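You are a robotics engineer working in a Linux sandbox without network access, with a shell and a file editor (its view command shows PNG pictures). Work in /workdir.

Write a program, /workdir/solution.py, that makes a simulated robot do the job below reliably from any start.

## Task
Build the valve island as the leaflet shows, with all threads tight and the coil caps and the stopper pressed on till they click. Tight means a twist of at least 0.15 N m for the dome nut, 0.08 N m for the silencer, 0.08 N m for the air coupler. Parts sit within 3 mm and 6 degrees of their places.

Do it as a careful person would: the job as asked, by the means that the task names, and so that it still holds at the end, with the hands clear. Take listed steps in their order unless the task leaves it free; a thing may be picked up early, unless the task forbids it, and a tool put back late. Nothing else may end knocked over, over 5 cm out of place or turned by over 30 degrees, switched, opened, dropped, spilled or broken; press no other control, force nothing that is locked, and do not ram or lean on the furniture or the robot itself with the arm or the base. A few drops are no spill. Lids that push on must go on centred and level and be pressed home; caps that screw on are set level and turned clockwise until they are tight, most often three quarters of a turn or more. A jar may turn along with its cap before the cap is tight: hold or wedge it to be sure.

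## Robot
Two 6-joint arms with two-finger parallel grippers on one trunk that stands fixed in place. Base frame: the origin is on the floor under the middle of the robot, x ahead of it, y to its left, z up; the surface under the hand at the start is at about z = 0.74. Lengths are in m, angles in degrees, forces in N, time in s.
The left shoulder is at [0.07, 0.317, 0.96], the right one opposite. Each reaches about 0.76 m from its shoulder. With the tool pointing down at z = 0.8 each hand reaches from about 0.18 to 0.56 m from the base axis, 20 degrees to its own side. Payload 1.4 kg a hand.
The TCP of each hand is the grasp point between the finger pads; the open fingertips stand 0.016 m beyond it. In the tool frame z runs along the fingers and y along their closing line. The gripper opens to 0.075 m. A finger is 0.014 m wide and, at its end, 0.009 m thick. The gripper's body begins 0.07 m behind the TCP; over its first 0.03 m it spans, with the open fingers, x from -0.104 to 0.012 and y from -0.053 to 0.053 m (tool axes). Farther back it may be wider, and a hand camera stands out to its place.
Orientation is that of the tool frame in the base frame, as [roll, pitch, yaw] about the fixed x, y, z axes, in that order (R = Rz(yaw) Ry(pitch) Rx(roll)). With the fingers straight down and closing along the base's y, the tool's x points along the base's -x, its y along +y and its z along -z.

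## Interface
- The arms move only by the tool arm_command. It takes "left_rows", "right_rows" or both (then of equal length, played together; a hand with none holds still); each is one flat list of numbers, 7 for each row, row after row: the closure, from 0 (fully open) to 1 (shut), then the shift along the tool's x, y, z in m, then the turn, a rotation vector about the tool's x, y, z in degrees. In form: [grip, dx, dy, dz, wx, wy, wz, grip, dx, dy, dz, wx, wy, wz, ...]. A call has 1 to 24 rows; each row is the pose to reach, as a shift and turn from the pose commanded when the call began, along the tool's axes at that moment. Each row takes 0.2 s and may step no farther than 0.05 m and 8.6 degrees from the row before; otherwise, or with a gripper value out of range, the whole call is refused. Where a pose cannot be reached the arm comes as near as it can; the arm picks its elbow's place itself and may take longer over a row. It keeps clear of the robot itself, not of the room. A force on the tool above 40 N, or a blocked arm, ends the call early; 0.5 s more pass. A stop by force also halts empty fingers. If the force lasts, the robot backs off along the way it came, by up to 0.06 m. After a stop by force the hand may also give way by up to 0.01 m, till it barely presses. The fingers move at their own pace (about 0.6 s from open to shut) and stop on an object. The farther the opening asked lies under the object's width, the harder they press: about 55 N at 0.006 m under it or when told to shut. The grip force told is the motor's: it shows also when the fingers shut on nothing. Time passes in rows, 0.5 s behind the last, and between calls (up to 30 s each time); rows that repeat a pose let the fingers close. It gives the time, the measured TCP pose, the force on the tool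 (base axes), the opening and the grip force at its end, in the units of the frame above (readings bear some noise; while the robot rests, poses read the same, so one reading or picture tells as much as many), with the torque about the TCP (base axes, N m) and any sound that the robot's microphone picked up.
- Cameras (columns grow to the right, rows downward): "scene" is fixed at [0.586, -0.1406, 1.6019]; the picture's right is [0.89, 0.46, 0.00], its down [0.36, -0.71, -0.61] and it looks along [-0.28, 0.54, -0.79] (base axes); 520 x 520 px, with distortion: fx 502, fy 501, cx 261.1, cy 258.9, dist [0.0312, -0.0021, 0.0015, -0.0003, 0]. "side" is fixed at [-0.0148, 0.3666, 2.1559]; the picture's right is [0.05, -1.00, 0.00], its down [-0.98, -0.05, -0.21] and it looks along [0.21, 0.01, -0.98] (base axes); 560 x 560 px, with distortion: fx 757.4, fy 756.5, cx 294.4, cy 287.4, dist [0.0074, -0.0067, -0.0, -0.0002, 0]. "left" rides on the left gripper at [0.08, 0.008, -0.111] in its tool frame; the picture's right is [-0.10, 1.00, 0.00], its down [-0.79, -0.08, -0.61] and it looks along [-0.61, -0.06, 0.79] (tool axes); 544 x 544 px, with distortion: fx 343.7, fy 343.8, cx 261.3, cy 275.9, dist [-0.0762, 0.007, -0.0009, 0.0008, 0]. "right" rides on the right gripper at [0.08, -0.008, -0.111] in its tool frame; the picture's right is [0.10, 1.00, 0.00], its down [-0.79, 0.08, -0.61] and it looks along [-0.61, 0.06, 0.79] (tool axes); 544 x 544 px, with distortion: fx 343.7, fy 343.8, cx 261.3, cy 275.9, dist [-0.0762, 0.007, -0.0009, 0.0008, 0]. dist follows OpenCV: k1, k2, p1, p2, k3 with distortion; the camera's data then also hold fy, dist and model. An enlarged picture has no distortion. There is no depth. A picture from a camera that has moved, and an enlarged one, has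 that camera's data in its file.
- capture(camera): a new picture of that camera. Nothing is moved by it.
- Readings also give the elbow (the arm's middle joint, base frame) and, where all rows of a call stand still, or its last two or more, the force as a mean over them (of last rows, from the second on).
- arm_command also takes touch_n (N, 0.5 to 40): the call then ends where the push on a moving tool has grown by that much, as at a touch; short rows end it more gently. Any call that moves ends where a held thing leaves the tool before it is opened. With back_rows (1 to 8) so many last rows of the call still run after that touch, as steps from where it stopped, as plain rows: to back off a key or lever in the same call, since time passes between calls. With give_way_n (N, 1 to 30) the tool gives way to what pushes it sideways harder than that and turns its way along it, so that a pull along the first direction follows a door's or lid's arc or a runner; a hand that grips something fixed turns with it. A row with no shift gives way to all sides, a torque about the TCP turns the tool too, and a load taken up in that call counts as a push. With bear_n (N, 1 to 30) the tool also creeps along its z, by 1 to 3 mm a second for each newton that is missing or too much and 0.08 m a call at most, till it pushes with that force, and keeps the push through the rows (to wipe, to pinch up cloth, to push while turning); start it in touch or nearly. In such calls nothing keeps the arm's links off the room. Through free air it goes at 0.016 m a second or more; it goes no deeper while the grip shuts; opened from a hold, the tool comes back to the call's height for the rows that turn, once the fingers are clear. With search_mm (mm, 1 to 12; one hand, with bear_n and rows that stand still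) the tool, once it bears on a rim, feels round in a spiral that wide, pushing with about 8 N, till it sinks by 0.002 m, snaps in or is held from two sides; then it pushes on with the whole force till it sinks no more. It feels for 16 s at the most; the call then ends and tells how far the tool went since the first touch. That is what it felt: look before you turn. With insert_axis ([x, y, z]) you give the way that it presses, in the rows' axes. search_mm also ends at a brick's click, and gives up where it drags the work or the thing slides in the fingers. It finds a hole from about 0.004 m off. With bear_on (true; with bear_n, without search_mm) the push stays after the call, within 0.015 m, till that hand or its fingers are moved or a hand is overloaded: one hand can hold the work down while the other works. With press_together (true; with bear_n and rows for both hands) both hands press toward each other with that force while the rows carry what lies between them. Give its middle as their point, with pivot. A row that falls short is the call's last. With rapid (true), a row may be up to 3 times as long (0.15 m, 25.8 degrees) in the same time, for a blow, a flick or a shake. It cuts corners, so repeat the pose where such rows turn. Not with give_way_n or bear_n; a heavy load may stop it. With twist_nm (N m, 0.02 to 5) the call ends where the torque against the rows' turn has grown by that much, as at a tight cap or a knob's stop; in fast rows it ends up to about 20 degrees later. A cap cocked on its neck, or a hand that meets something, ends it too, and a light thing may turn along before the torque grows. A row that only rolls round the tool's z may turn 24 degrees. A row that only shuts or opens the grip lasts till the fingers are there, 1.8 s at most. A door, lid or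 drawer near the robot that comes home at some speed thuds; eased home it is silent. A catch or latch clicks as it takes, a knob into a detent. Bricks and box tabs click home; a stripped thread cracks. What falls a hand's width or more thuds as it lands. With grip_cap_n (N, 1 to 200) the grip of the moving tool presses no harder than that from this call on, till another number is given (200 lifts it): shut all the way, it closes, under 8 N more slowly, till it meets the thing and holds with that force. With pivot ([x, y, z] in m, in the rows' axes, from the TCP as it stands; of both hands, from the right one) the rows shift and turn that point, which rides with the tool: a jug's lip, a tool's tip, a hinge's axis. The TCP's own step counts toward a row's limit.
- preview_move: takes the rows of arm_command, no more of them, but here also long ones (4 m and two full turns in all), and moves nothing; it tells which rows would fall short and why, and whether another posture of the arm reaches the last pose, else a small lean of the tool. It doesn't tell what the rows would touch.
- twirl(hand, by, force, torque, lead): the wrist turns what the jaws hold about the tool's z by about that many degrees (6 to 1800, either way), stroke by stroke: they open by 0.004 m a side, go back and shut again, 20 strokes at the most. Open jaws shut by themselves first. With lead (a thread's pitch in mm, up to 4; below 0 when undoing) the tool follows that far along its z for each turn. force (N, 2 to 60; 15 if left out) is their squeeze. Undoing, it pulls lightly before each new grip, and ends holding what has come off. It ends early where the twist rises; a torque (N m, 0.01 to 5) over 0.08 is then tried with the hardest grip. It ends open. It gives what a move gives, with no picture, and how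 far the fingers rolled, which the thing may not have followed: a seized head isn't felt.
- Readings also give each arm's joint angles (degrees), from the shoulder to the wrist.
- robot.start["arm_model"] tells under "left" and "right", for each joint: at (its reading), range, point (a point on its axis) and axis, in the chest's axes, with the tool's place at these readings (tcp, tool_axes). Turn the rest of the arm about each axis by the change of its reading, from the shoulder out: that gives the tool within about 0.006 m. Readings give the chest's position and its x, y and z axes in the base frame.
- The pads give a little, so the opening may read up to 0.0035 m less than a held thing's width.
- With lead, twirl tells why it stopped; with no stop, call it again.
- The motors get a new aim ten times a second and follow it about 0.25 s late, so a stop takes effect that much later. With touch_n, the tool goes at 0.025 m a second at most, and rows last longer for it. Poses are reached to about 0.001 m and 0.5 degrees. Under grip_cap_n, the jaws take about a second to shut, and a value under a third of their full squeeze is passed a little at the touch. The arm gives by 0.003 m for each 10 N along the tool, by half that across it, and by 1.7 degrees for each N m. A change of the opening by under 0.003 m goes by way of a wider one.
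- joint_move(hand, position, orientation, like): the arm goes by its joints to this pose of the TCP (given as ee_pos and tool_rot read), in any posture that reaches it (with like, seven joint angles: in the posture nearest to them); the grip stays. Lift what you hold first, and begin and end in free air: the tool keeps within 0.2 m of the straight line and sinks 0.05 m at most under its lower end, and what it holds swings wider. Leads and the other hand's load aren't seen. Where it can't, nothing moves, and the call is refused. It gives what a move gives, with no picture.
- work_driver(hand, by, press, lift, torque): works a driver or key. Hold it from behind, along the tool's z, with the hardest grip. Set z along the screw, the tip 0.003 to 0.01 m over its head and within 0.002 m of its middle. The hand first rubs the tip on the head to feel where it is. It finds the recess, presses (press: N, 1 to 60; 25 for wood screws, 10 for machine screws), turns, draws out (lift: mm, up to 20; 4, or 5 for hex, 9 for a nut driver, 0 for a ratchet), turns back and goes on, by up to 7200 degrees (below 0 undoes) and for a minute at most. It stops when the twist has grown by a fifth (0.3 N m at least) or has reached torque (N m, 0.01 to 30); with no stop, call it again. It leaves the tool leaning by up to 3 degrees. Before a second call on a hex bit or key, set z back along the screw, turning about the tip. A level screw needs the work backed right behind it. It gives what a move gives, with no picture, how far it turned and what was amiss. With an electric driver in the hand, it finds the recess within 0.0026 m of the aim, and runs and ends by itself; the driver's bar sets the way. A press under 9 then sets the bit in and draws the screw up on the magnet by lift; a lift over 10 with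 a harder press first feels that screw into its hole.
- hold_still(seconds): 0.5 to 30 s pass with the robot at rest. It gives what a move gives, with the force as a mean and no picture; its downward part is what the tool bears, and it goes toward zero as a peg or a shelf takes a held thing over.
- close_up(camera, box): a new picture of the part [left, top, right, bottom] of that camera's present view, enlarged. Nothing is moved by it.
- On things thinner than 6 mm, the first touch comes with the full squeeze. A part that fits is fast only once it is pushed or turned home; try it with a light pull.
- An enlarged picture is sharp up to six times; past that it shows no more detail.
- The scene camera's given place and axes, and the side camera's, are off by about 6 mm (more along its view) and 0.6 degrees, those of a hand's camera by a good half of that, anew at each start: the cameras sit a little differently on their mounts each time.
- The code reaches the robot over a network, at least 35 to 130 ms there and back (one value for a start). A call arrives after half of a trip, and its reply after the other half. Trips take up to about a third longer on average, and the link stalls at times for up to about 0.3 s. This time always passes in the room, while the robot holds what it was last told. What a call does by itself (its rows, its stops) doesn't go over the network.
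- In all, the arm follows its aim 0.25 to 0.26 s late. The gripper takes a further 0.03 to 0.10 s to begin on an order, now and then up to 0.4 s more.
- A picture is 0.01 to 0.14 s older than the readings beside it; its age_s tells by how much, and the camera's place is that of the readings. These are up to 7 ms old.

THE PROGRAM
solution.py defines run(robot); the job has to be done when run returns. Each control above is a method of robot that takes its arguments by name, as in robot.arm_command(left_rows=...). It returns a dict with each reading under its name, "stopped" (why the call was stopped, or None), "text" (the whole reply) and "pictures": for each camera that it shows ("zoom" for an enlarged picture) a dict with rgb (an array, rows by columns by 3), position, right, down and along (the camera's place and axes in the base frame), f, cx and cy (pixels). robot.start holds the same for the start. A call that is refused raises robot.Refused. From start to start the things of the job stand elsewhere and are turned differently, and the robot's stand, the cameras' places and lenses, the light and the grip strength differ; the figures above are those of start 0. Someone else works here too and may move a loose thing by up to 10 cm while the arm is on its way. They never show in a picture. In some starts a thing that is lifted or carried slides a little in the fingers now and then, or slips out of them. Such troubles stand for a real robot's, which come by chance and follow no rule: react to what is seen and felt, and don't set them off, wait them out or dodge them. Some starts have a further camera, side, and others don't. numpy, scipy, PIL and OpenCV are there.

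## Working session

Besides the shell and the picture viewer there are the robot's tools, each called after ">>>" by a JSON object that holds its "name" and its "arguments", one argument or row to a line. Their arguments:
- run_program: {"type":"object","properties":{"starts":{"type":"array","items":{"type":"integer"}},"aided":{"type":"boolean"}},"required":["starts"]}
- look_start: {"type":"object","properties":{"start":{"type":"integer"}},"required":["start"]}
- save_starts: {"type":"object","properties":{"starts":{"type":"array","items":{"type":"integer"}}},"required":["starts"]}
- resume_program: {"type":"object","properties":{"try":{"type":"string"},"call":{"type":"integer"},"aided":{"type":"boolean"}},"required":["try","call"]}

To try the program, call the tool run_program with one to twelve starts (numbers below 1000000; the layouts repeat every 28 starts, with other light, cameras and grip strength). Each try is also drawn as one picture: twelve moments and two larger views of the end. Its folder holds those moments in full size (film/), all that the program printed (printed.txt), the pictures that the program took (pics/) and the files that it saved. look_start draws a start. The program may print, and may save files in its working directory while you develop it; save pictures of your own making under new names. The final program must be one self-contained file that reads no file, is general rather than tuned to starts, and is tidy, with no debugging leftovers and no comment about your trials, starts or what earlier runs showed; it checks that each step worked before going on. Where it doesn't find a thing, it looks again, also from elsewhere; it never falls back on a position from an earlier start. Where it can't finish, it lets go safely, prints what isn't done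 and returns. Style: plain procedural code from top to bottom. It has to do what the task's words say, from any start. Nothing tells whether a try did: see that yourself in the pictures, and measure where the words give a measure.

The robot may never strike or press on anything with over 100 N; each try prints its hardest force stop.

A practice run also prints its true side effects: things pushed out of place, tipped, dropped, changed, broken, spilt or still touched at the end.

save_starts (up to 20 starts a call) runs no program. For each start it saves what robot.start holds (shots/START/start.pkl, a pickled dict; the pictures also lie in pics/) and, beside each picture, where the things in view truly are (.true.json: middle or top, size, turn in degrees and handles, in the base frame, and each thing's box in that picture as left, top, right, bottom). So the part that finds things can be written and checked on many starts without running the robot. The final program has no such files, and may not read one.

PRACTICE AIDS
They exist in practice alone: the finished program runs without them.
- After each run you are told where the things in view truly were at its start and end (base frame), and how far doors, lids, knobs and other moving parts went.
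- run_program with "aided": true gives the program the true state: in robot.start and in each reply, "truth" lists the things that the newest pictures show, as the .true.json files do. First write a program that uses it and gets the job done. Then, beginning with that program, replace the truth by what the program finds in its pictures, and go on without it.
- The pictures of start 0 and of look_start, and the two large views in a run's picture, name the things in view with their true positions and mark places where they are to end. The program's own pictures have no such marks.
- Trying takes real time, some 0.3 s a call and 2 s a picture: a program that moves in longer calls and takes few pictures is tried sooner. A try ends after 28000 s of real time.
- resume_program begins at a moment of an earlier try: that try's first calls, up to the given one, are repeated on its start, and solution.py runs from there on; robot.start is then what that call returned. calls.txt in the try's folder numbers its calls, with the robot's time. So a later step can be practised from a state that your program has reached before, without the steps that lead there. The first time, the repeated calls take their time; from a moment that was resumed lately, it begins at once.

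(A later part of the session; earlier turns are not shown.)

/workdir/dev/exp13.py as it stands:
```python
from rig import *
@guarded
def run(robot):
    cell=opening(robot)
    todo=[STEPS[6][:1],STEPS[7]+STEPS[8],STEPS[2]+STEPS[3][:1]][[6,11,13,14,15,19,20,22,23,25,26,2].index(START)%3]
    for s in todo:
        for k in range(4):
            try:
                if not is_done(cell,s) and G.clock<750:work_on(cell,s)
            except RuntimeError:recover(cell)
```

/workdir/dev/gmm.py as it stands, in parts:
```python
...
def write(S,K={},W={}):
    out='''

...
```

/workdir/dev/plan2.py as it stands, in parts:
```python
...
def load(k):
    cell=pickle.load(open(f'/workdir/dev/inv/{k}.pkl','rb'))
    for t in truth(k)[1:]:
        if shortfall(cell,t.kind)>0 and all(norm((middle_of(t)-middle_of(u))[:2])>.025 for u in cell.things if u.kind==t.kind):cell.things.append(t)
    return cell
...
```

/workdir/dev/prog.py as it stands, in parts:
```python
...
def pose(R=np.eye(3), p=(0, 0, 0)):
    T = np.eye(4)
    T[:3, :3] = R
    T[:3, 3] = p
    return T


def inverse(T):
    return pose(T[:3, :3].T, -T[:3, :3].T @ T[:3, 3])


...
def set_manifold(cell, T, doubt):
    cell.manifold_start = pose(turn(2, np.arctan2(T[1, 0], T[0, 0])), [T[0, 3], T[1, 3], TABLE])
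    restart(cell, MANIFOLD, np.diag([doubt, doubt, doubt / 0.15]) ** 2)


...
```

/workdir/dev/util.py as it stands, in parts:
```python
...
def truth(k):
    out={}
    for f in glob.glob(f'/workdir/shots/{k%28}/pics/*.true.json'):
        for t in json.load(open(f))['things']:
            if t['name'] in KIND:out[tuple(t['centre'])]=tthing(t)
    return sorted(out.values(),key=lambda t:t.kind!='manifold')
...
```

```bash
cd /workdir; cat dev/self1.py | cut -c1-250; grep -l preview dev/*.py; grep -rh -A12 "preview_move" runs/*/texts.txt 2>/dev/null | cut -c1-300 | head -20; grep -rh "short\b" runs/*/texts.txt | cut -c1-330 | sort | uniq -c | sort -rn | head -8; sed -n '/^def finger/,/^$/p' src/b_shapes.py; python - <<'E'
import sys;sys.path.insert(0,'/workdir/dev')
from util import *
for k,kind in [(0,'nut'),(2,'gasket'),(5,'coil'),(6,'coil'),(6,'stopper'),(10,'gasket'),(10,'cap'),(12,'gasket'),(14,'nut'),(17,'cap'),(20,'gasket'),(26,'stopper'),(21,'bar'),(27,'bar')]:
    print(k,kind,[((t.centre*1000).round().tolist(),t.tilt) for t in truth(k) if t.kind==kind])
E
```

```text
from util import *
import re
o=pickle.load(open('runs/019_start7/probe.pkl','rb'))
ok=[];bad=[]
for qs,t in o:
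    m=re.search(r'row (\d+): the arm would meet.*?short by ([\d.]+)',t)
    if m:k=int(m.group(1))-1;ok+=qs[max(k-3,0):k];bad.append((qs[k],float(m.group(2))))
    elif 'every' in t:ok+=qs[-5::2]
def feats(q):
    T,_,(b,l,e,w,_,_)=linkage('left',q);balls=hand_balls(0.04);P=apply(T,balls[:,:3]);r=balls[:,3]
    plat=(gap_to(FIXED_COLUMNS[:1],P)-r);k=plat.argmin()
    def seg(P,a,b):
        t=np.clip((P-a)@(b-a)/norm(b-a)**2,0,1);return norm(P-a-t[:,None]*(b-a))
    up=seg(P,l,e)-r;base=seg(P,b-.1*UP,b+.03*UP)-r;fore=(seg(P,e,w)-r)[balls[:,0]>.06]
    return np.r_[plat[k]/MM,balls[k,:3]/MM,up.min()/MM,base.min()/MM,fore.min()/MM,norm((w-b)[:2])/MM]
if __name__=='__main__':
  np.set_printoptions(precision=0,linewidth=200)
  B=np.array([feats(q) for q,s in bad]);O=np.array([feats(q) for q in ok])
  print('ok min',O.min(0),np.percentile(O,2,0))
  print('plat bad',np.sort(B[:,0]))
  for f,(q,s) in sorted(zip(map(tuple,B),bad),key=lambda x:-x[0][0])[:40:2]:print(np.array(f),q/DEG,s)
  print(O[np.argsort(O[:,0])[:12]])
3 preview_move {'left_rows': 24} 
 every row is in reach
4 preview_move {'left_rows': 24} 
 left hand would fall short: row 21, 22, 23, 24 (row 21: the arm would meet the robot's body; short by 0.004 m and 1.0 degrees; no clear posture reaches the last pose from here; it does with the tool turned by [-11.0, 11.0, -2.0] degrees about the base axes)
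5 preview_move {'left_rows': 24} 
 every row is in reach
6 preview_move {'left_rows': 24} 
 left hand would fall short: row 23, 24 (row 23: the arm would meet the robot's body; short by 0.005 m and 1.0 degrees; no clear posture reaches the last pose from here; it does with the tool turned by [-13.0, 5.0, 6.0] degrees about the base axes)
7 preview_move {'left_rows': 24} 
 left hand would fall short: row 20, 21, 22, 23, 24 (row 20: the arm would meet the robot's body; short by 0.004 m and 1.0 degrees; no clear posture reaches the last pose from here)
8 preview_move {'left_rows': 24} 
 every row is in reach
9 preview_move {'left_rows': 24} 
 every row is in reach
10 preview_move {'left_rows': 24} 
 every row is in reach
11 preview_move {'left_rows': 24} 
 left hand would fall short: row 22, 23, 24 (row 22: joint 6 at its end (1 is at the shoulder); short by 0.006 m and 121.0 degrees; another posture of the arm reaches the last pose)
12 preview_move {'left_rows': 24} 
 every row is in reach
      3  left hand would fall short: row 20, 21, 22, 23, 24 (row 20: the arm would meet the robot's body; short by 0.006 m and 1.0 degrees; no clear posture reaches the last pose from here)
      3  left hand would fall short: row 14, 15, 16, 17, 18, 19, 20, 21, 22, 23, 24 (row 14: the arm would meet the robot's body; short by 0.004 m and 1.0 degrees; no clear posture reaches the last pose from here)
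      2  left hand would fall short: row 21, 22, 23, 24 (row 21: the arm would meet the robot's body; short by 0.004 m and 2.0 degrees; no clear posture reaches the last pose from here)
      2  left hand would fall short: row 20, 21, 22, 23, 24 (row 20: the arm would meet the robot's body; short by 0.007 m and 2.0 degrees; no clear posture reaches the last pose from here)
      2  left hand would fall short: row 18, 19, 20, 21, 22, 23, 24 (row 18: the arm would meet the robot's body; short by 0.011 m and 2.0 degrees; no clear posture reaches the last pose from here)
      2  left hand would fall short: row 18, 19, 20, 21, 22, 23, 24 (row 18: the arm would meet the robot's body; short by 0.007 m and 1.0 degrees; no clear posture reaches the last pose from here)
      2  left hand would fall short: row 17, 18, 19, 20, 21, 22, 23, 24 (row 17: the arm would meet the robot's body; short by 0.012 m and 1.0 degrees; no clear posture reaches the last pose from here)
      2  left hand would fall short: row 15, 16, 17, 18, 19, 20, 21, 22, 23, 24 (row 15: the arm would meet the robot's body; short by 0.012 m and 4.0 degrees; no clear posture reaches the last pose from here)
def finger(side, width):
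    """One finger in the tool frame, from its tip back to the carriage."""
    sections = [(15.3, -6, 5.6, 0, 1.9), (0, -14, 6.2, 0.5, 5.8), (-12, -27, 6.6, 1, 10),
                (-28, -47, 7.2, 1.6, 15.5), (-44, -95, 8, 2.2, 21), (-54, -95, 8.5, 2.6, 24), (-72, -95, 8.5, 2.6, 24)]
    outlines = [rectangle(x0, x1, *sorted(side * (width / 2 / MM + np.array([y0, y1]))))
                for _, x0, x1, y0, y1 in sections]
    return [prism(outlines[k + 1], outlines[k], sections[k + 1][0], sections[k][0], "black")
            for k in range(len(sections) - 1)]

0 nut [([387.0, 211.0, 746.0], 0)]
2 gasket [([267.0, 540.0, 747.0], 0), ([504.0, 646.0, 741.0], 0), ([164.0, 339.0, 741.0], 0)]
5 coil [([406.0, -99.0, 753.0], 0), ([321.0, -228.0, 753.0], 0), ([169.0, -196.0, 753.0], 0)]
6 coil [([154.0, -128.0, 753.0], 0), ([203.0, -66.0, 753.0], 0), ([314.0, 61.0, 753.0], 0)]
6 stopper []
10 gasket [([173.0, 45.0, 741.0], 0), ([435.0, 281.0, 741.0], 0), ([212.0, 48.0, 741.0], 0)]
10 cap [([658.0, -232.0, 747.0], 0), ([691.0, -136.0, 749.0], 88), ([481.0, -253.0, 747.0], 0)]
12 gasket [([429.0, 120.0, 741.0], 0), ([589.0, -117.0, 741.0], 0), ([206.0, -198.0, 741.0], 0)]
14 nut [([727.0, -2.0, 746.0], 0), ([568.0, -184.0, 746.0], 0)]
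17 cap [([316.0, 68.0, 747.0], 0), ([728.0, 189.0, 747.0], 0), ([623.0, -35.0, 747.0], 0)]
20 gasket [([489.0, 586.0, 741.0], 0), ([218.0, 370.0, 741.0], 0), ([212.0, 466.0, 741.0], 0)]
26 stopper []
21 bar [([468.0, -156.0, 748.0], 90)]
27 bar [([406.0, 690.0, 753.0], 42)]
```

```bash
cd /workdir; sed -i 's/\[\[6,11,13,14,15,19,20,22,23,25,26,2\].index(START)%3\]/[[23,11,13,14,15,22].index(START)%3]/' dev/exp13.py; python - <<'E'
import re
s=open('/workdir/dev/plan2.py').read()
s=s.replace("    for t in truth(k)[1:]:","""    fix=truth(k)[0].pose@inverse(cell.things[0].pose)
    for t in cell.things:t.pose=fix@t.pose
    set_manifold(cell,cell.things[0].pose,MM);cell.bench=fix@cell.bench
    for t in truth(k)[1:]:""")
open('/workdir/dev/plan2.py','w').write(s)
E
```

```text
(no output)
```

>>> {"name": "run_program", "arguments": {
  "starts": [23,11,13,14,15,22]
}}

```text
start 23: the program ran to its end; ended at 282 s after 149 calls; force stops 0; side effects: none; picture: runs/028_start23/film.png
truly, at the start (base frame, m): valve manifold middle [0.413, -0.053, 0.776], turned -47.0 degrees; valve gasket middle [0.259, 0.243, 0.741], turned -41.0 degrees; air valve middle [0.397, 0.353, 0.764], turned -120.0 degrees; solenoid coil middle [0.613, -0.308, 0.753], turned -57.0 degrees; valve gasket middle [0.295, 0.17, 0.741], turned -132.0 degrees; air valve middle [0.377, 0.182, 0.764], turned -75.0 degrees; solenoid coil middle [0.6, -0.22, 0.753], turned 19.0 degrees; valve gasket middle [0.577, -0.102, 0.741], turned 23.0 degrees; air valve middle [0.509, 0.216, 0.764], turned 48.0 degrees; solenoid coil middle [0.662, -0.181, 0.753], turned 9.0 degrees; clamp bar middle [0.168, 0.077, 0.744], turned 144.0 degrees; coil cap middle [0.536, -0.269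, 0.747], turned 28.0 degrees; coil cap middle [0.605, -0.031, 0.747], turned -89.0 degrees; coil cap middle [0.536, -0.322, 0.747], turned 65.0 degrees; dome nut middle [0.336, -0.095, 0.746], turned 99.0 degrees; dome nut middle [0.449, 0.111, 0.746], turned -9.0 degrees
truly, at the end (base frame, m): valve manifold middle [0.413, -0.054, 0.776], turned -47.0 degrees; valve gasket middle [0.259, 0.243, 0.741], turned -41.0 degrees; air valve middle [0.397, 0.353, 0.764], turned -120.0 degrees; solenoid coil middle [0.613, -0.308, 0.753], turned -57.0 degrees; valve gasket middle [0.295, 0.17, 0.741], turned -132.0 degrees; air valve middle [0.377, 0.182, 0.764], turned -75.0 degrees; solenoid coil middle [0.6, -0.22, 0.753], turned 19.0 degrees; valve gasket middle [0.577, -0.102, 0.741], turned 23.0 degrees; air valve middle [0.509, 0.216, 0.764], turned 48.0 degrees; solenoid coil middle [0.662, -0.181, 0.753], turned 9.0 degrees; clamp bar middle [0.168, 0.077, 0.744], turned 144.0 degrees; coil cap middle [0.536, -0.269, 0.747], turned 28.0 degrees; coil cap middle [0.605, -0.031, 0.747], turned -89.0 degrees; coil cap middle [0.536, -0.322, 0.747], turned 65.0 degrees; dome nut middle [0.336, -0.095, 0.746], turned 99.0 degrees; dome nut middle [0.449, 0.111, 0.746], turned -9.0 degrees

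start 11: the program ran to its end; ended at 384 s after 226 calls; force stops 0; side effects: none; picture: runs/028_start11/film.png
truly, at the start (base frame, m): valve manifold middle [0.451, -0.077, 0.776], turned -46.0 degrees; valve gasket middle [0.293, 0.289, 0.741], turned 159.0 degrees; air valve middle [0.325, -0.078, 0.764], turned -119.0 degrees; solenoid coil middle [0.392, -0.134, 0.753], turned 14.0 degrees; valve gasket middle [0.428, 0.159, 0.741], turned 163.0 degrees; air valve middle [0.252, -0.015, 0.764], turned 0.0 degrees; solenoid coil middle [0.699, -0.231, 0.753], turned 118.0 degrees; valve gasket middle [0.462, 0.271, 0.741], turned 41.0 degrees; air valve middle [0.406, 0.35, 0.764], turned 31.0 degrees; solenoid coil middle [0.622, -0.28, 0.753], turned 3.0 degrees; clamp bar middle [0.305, 0.165, 0.744], turned -39.0 degrees; coil cap middle [0.586, -0.206, 0.747], turned 59.0 degrees; coil cap middle [0.612, -0.357, 0.747], turned 50.0 degrees; coil cap middle [0.451, -0.202, 0.747], turned 39.0 degrees; dome nut middle [0.74, -0.311, 0.746], turned 98.0 degrees; dome nut middle [0.516, -0.288, 0.746], turned -97.0 degrees
truly, at the end (base frame, m): valve manifold middle [0.451, -0.077, 0.776], turned -46.0 degrees; valve gasket middle [0.293, 0.289, 0.741], turned 159.0 degrees; air valve middle [0.325, -0.078, 0.764], turned -119.0 degrees; solenoid coil middle [0.392, -0.134, 0.753], turned 14.0 degrees; valve gasket middle [0.428, 0.159, 0.741], turned 163.0 degrees; air valve middle [0.252, -0.015, 0.764], turned 0.0 degrees; solenoid coil middle [0.699, -0.231, 0.753], turned 118.0 degrees; valve gasket middle [0.462, 0.271, 0.741], turned 41.0 degrees; air valve middle [0.406, 0.35, 0.764], turned 31.0 degrees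; solenoid coil middle [0.622, -0.28, 0.753], turned 3.0 degrees; clamp bar middle [0.305, 0.165, 0.744], turned -39.0 degrees; coil cap middle [0.586, -0.206, 0.747], turned 59.0 degrees; coil cap middle [0.612, -0.357, 0.747], turned 50.0 degrees; coil cap middle [0.451, -0.202, 0.747], turned 39.0 degrees; dome nut middle [0.74, -0.311, 0.746], turned 98.0 degrees; dome nut middle [0.516, -0.288, 0.746], turned -97.0 degrees

start 13: the program ran to its end; ended at 312 s after 166 calls; force stops 0; side effects: vi nut0 on the floor; vi nut1 on the floor; picture: runs/028_start13/film.png
truly, at the start (base frame, m): valve manifold middle [0.411, -0.053, 0.776], turned -51.0 degrees; valve gasket middle [0.224, 0.107, 0.741], turned -148.0 degrees; air valve middle [0.612, 0.226, 0.764], turned -59.0 degrees; solenoid coil middle [0.713, -0.116, 0.753], turned 24.0 degrees; valve gasket middle [0.358, 0.212, 0.741], turned 36.0 degrees; air valve middle [0.359, 0.358, 0.764], turned -23.0 degrees; solenoid coil middle [0.7, 0.139, 0.753], turned 31.0 degrees; valve gasket middle [0.155, 0.26, 0.741], turned -59.0 degrees; air valve middle [0.424, 0.169, 0.764], turned -52.0 degrees; solenoid coil middle [0.598, -0.075, 0.753], turned -137.0 degrees; clamp bar middle [0.551, 0.077, 0.751], turned -49.0 degrees; coil cap middle [0.65, -0.221, 0.747], turned -46.0 degrees; coil cap middle [0.465, 0.019, 0.747], turned 108.0 degrees; coil cap middle [0.598, -0.248, 0.747], turned -96.0 degrees; dome nut middle [0.687, -0.164, 0.746], turned 97.0 degrees; dome nut middle [0.718, -0.282, 0.746], turned -86.0 degrees
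truly, at the end (base frame, m): valve manifold middle [0.411, -0.053, 0.776], turned -51.0 degrees; valve gasket middle [0.224, 0.107, 0.741], turned -148.0 degrees; air valve middle [0.612, 0.226, 0.764], turned -59.0 degrees; solenoid coil middle [0.713, -0.116, 0.753], turned 24.0 degrees; valve gasket middle [0.358, 0.212, 0.741], turned 36.0 degrees; air valve middle [0.359, 0.358, 0.764], turned -23.0 degrees; solenoid coil middle [0.7, 0.139, 0.753], turned 31.0 degrees; valve gasket middle [0.155, 0.26, 0.741], turned -59.0 degrees; air valve middle [0.424, 0.169, 0.764], turned -52.0 degrees; solenoid coil middle [0.598, -0.075, 0.753], turned -137.0 degrees; clamp bar middle [0.401, -0.061, 0.8], turned -51.0 degrees; coil cap middle [0.65, -0.221, 0.747], turned -46.0 degrees; coil cap middle [0.465, 0.019, 0.747], turned 108.0 degrees; coil cap middle [0.598, -0.248, 0.747], turned -96.0 degrees; dome nut middle [0.55, -0.183, 0.006], turned 9.0 degrees; dome nut middle [0.477, -0.268, 0.006], turned -90.0 degrees

start 14: the program ran to its end; ended at 359 s after 203 calls; force stops 0; side effects: none; picture: runs/028_start14/film.png
truly, at the start (base frame, m): valve manifold middle [0.465, -0.046, 0.776], turned -97.0 degrees; valve gasket middle [0.363, -0.044, 0.741], turned -66.0 degrees; air valve middle [0.606, 0.336, 0.764], turned -87.0 degrees; solenoid coil middle [0.37, -0.308, 0.753], turned -101.0 degrees; valve gasket middle [0.395, 0.215, 0.741], turned 169.0 degrees; air valve middle [0.662, 0.272, 0.764], turned -37.0 degrees; solenoid coil middle [0.508, -0.42, 0.753], turned 3.0 degrees; valve gasket middle [0.373, 0.11, 0.741], turned 0.0 degrees; air valve middle [0.505, 0.355, 0.764], turned 173.0 degrees;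 solenoid coil middle [0.561, -0.256, 0.753], turned 98.0 degrees; clamp bar middle [0.647, 0.131, 0.744], turned 147.0 degrees; coil cap middle [0.423, -0.281, 0.747], turned 58.0 degrees; coil cap middle [0.391, -0.463, 0.747], turned 17.0 degrees; coil cap middle [0.364, -0.214, 0.747], turned 43.0 degrees; dome nut middle [0.727, -0.002, 0.746], turned -66.0 degrees; dome nut middle [0.568, -0.184, 0.746], turned -105.0 degrees
truly, at the end (base frame, m): valve manifold middle [0.465, -0.046, 0.776], turned -97.0 degrees; valve gasket middle [0.363, -0.044, 0.741], turned -66.0 degrees; air valve middle [0.606, 0.336, 0.764], turned -87.0 degrees; solenoid coil middle [0.37, -0.308, 0.753], turned -101.0 degrees; air valve middle [0.662, 0.272, 0.764], turned -37.0 degrees; solenoid coil middle [0.508, -0.42, 0.753], turned 3.0 degrees; valve gasket middle [0.373, 0.11, 0.741], turned 0.0 degrees; air valve middle [0.505, 0.355, 0.764], turned 173.0 degrees; solenoid coil middle [0.561, -0.256, 0.753], turned 98.0 degrees; clamp bar middle [0.647, 0.131, 0.744], turned 147.0 degrees; coil cap middle [0.423, -0.281, 0.747], turned 58.0 degrees; coil cap middle [0.391, -0.463, 0.747], turned 17.0 degrees; coil cap middle [0.364, -0.214, 0.747], turned 43.0 degrees; dome nut middle [0.727, -0.002, 0.746], turned -66.0 degrees; dome nut middle [0.568, -0.184, 0.746], turned -105.0 degrees; silencer middle [0.526, -0.344, 0.748], turned -33.0 degrees

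start 15: the program ran to its end; ended at 385 s after 197 calls; force stops 0; side effects: none; picture: runs/028_start15/film.png
truly, at the start (base frame, m): valve manifold middle [0.34, 0.327, 0.776], turned -77.0 degrees; valve gasket middle [0.498, 0.525, 0.741], turned 35.0 degrees; air valve middle [0.283, 0.549, 0.764], turned 24.0 degrees; solenoid coil middle [0.57, 0.045, 0.753], turned 158.0 degrees; valve gasket middle [0.521, 0.616, 0.741], turned 18.0 degrees; air valve middle [0.389, 0.684, 0.764], turned -2.0 degrees; solenoid coil middle [0.335, -0.136, 0.753], turned -157.0 degrees; valve gasket middle [0.312, 0.678, 0.741], turned -154.0 degrees; air valve middle [0.628, 0.394, 0.764], turned 172.0 degrees; solenoid coil middle [0.358, 0.128, 0.753], turned -15.0 degrees; clamp bar middle [0.612, 0.596, 0.744], turned -111.0 degrees; coil cap middle [0.371, -0.009, 0.747], turned 99.0 degrees; coil cap middle [0.549, 0.14, 0.747], turned -113.0 degrees; coil cap middle [0.628, 0.301, 0.747], turned -26.0 degrees; dome nut middle [0.32, 0.146, 0.746], turned 87.0 degrees; dome nut middle [0.433, 0.076, 0.746], turned -70.0 degrees
truly, at the end (base frame, m): valve manifold middle [0.34, 0.327, 0.776], turned -76.0 degrees; valve gasket middle [0.498, 0.525, 0.741], turned 35.0 degrees; air valve middle [0.283, 0.549, 0.764], turned 24.0 degrees; solenoid coil middle [0.57, 0.045, 0.753], turned 158.0 degrees; valve gasket middle [0.521, 0.616, 0.741], turned 18.0 degrees; air valve middle [0.389, 0.684, 0.764], turned -2.0 degrees; solenoid coil middle [0.335, -0.136, 0.753], turned -157.0 degrees; valve gasket middle [0.312, 0.678, 0.741], turned -154.0 degrees; air valve middle [0.628, 0.394, 0.764], turned 172.0 degrees; solenoid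 coil middle [0.358, 0.128, 0.753], turned -15.0 degrees; clamp bar middle [0.612, 0.596, 0.744], turned -111.0 degrees; coil cap middle [0.371, -0.009, 0.747], turned 99.0 degrees; coil cap middle [0.549, 0.14, 0.747], turned -113.0 degrees; coil cap middle [0.628, 0.301, 0.747], turned -26.0 degrees; dome nut middle [0.32, 0.146, 0.746], turned 87.0 degrees; dome nut middle [0.433, 0.076, 0.746], turned -70.0 degrees

start 22: the program ran to its end; ended at 548 s after 293 calls; force stops 0; side effects: none; picture: runs/028_start22/film.png
truly, at the start (base frame, m): valve manifold middle [0.484, -0.066, 0.776], turned -87.0 degrees; valve gasket middle [0.438, 0.368, 0.741], turned -170.0 degrees; air valve middle [0.621, 0.287, 0.764], turned 63.0 degrees; solenoid coil middle [0.451, -0.298, 0.753], turned -124.0 degrees; valve gasket middle [0.382, 0.281, 0.741], turned 176.0 degrees; air valve middle [0.726, -0.06, 0.764], turned 41.0 degrees; solenoid coil middle [0.429, -0.371, 0.753], turned -140.0 degrees; valve gasket middle [0.555, 0.129, 0.741], turned -98.0 degrees; air valve middle [0.55, 0.209, 0.764], turned -96.0 degrees; solenoid coil middle [0.381, -0.034, 0.753], turned -32.0 degrees; clamp bar middle [0.615, 0.073, 0.744], turned -89.0 degrees; coil cap middle [0.383, -0.237, 0.747], turned 68.0 degrees; coil cap middle [0.589, -0.306, 0.747], turned -119.0 degrees; coil cap middle [0.496, -0.335, 0.747], turned -179.0 degrees; dome nut middle [0.397, 0.084, 0.746], turned -68.0 degrees; dome nut middle [0.579, -0.228, 0.746], turned 19.0 degrees
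truly, at the end (base frame, m): valve manifold middle [0.484, -0.066, 0.776], turned -87.0 degrees; valve gasket middle [0.438, 0.368, 0.741], turned -170.0 degrees; air valve middle [0.621, 0.287, 0.764], turned 63.0 degrees; solenoid coil middle [0.451, -0.298, 0.753], turned -124.0 degrees; valve gasket middle [0.382, 0.281, 0.741], turned 176.0 degrees; air valve middle [0.726, -0.06, 0.764], turned 41.0 degrees; solenoid coil middle [0.429, -0.371, 0.753], turned -140.0 degrees; valve gasket middle [0.555, 0.129, 0.741], turned -98.0 degrees; air valve middle [0.55, 0.209, 0.764], turned -96.0 degrees; solenoid coil middle [0.381, -0.034, 0.753], turned -32.0 degrees; clamp bar middle [0.471, -0.066, 0.8], turned -87.0 degrees; coil cap middle [0.383, -0.237, 0.747], turned 68.0 degrees; coil cap middle [0.589, -0.306, 0.747], turned -119.0 degrees; coil cap middle [0.496, -0.335, 0.747], turned -179.0 degrees; dome nut middle [0.468, 0.014, 0.811], turned 168.0 degrees; dome nut middle [0.579, -0.228, 0.746], turned 19.0 degrees
```

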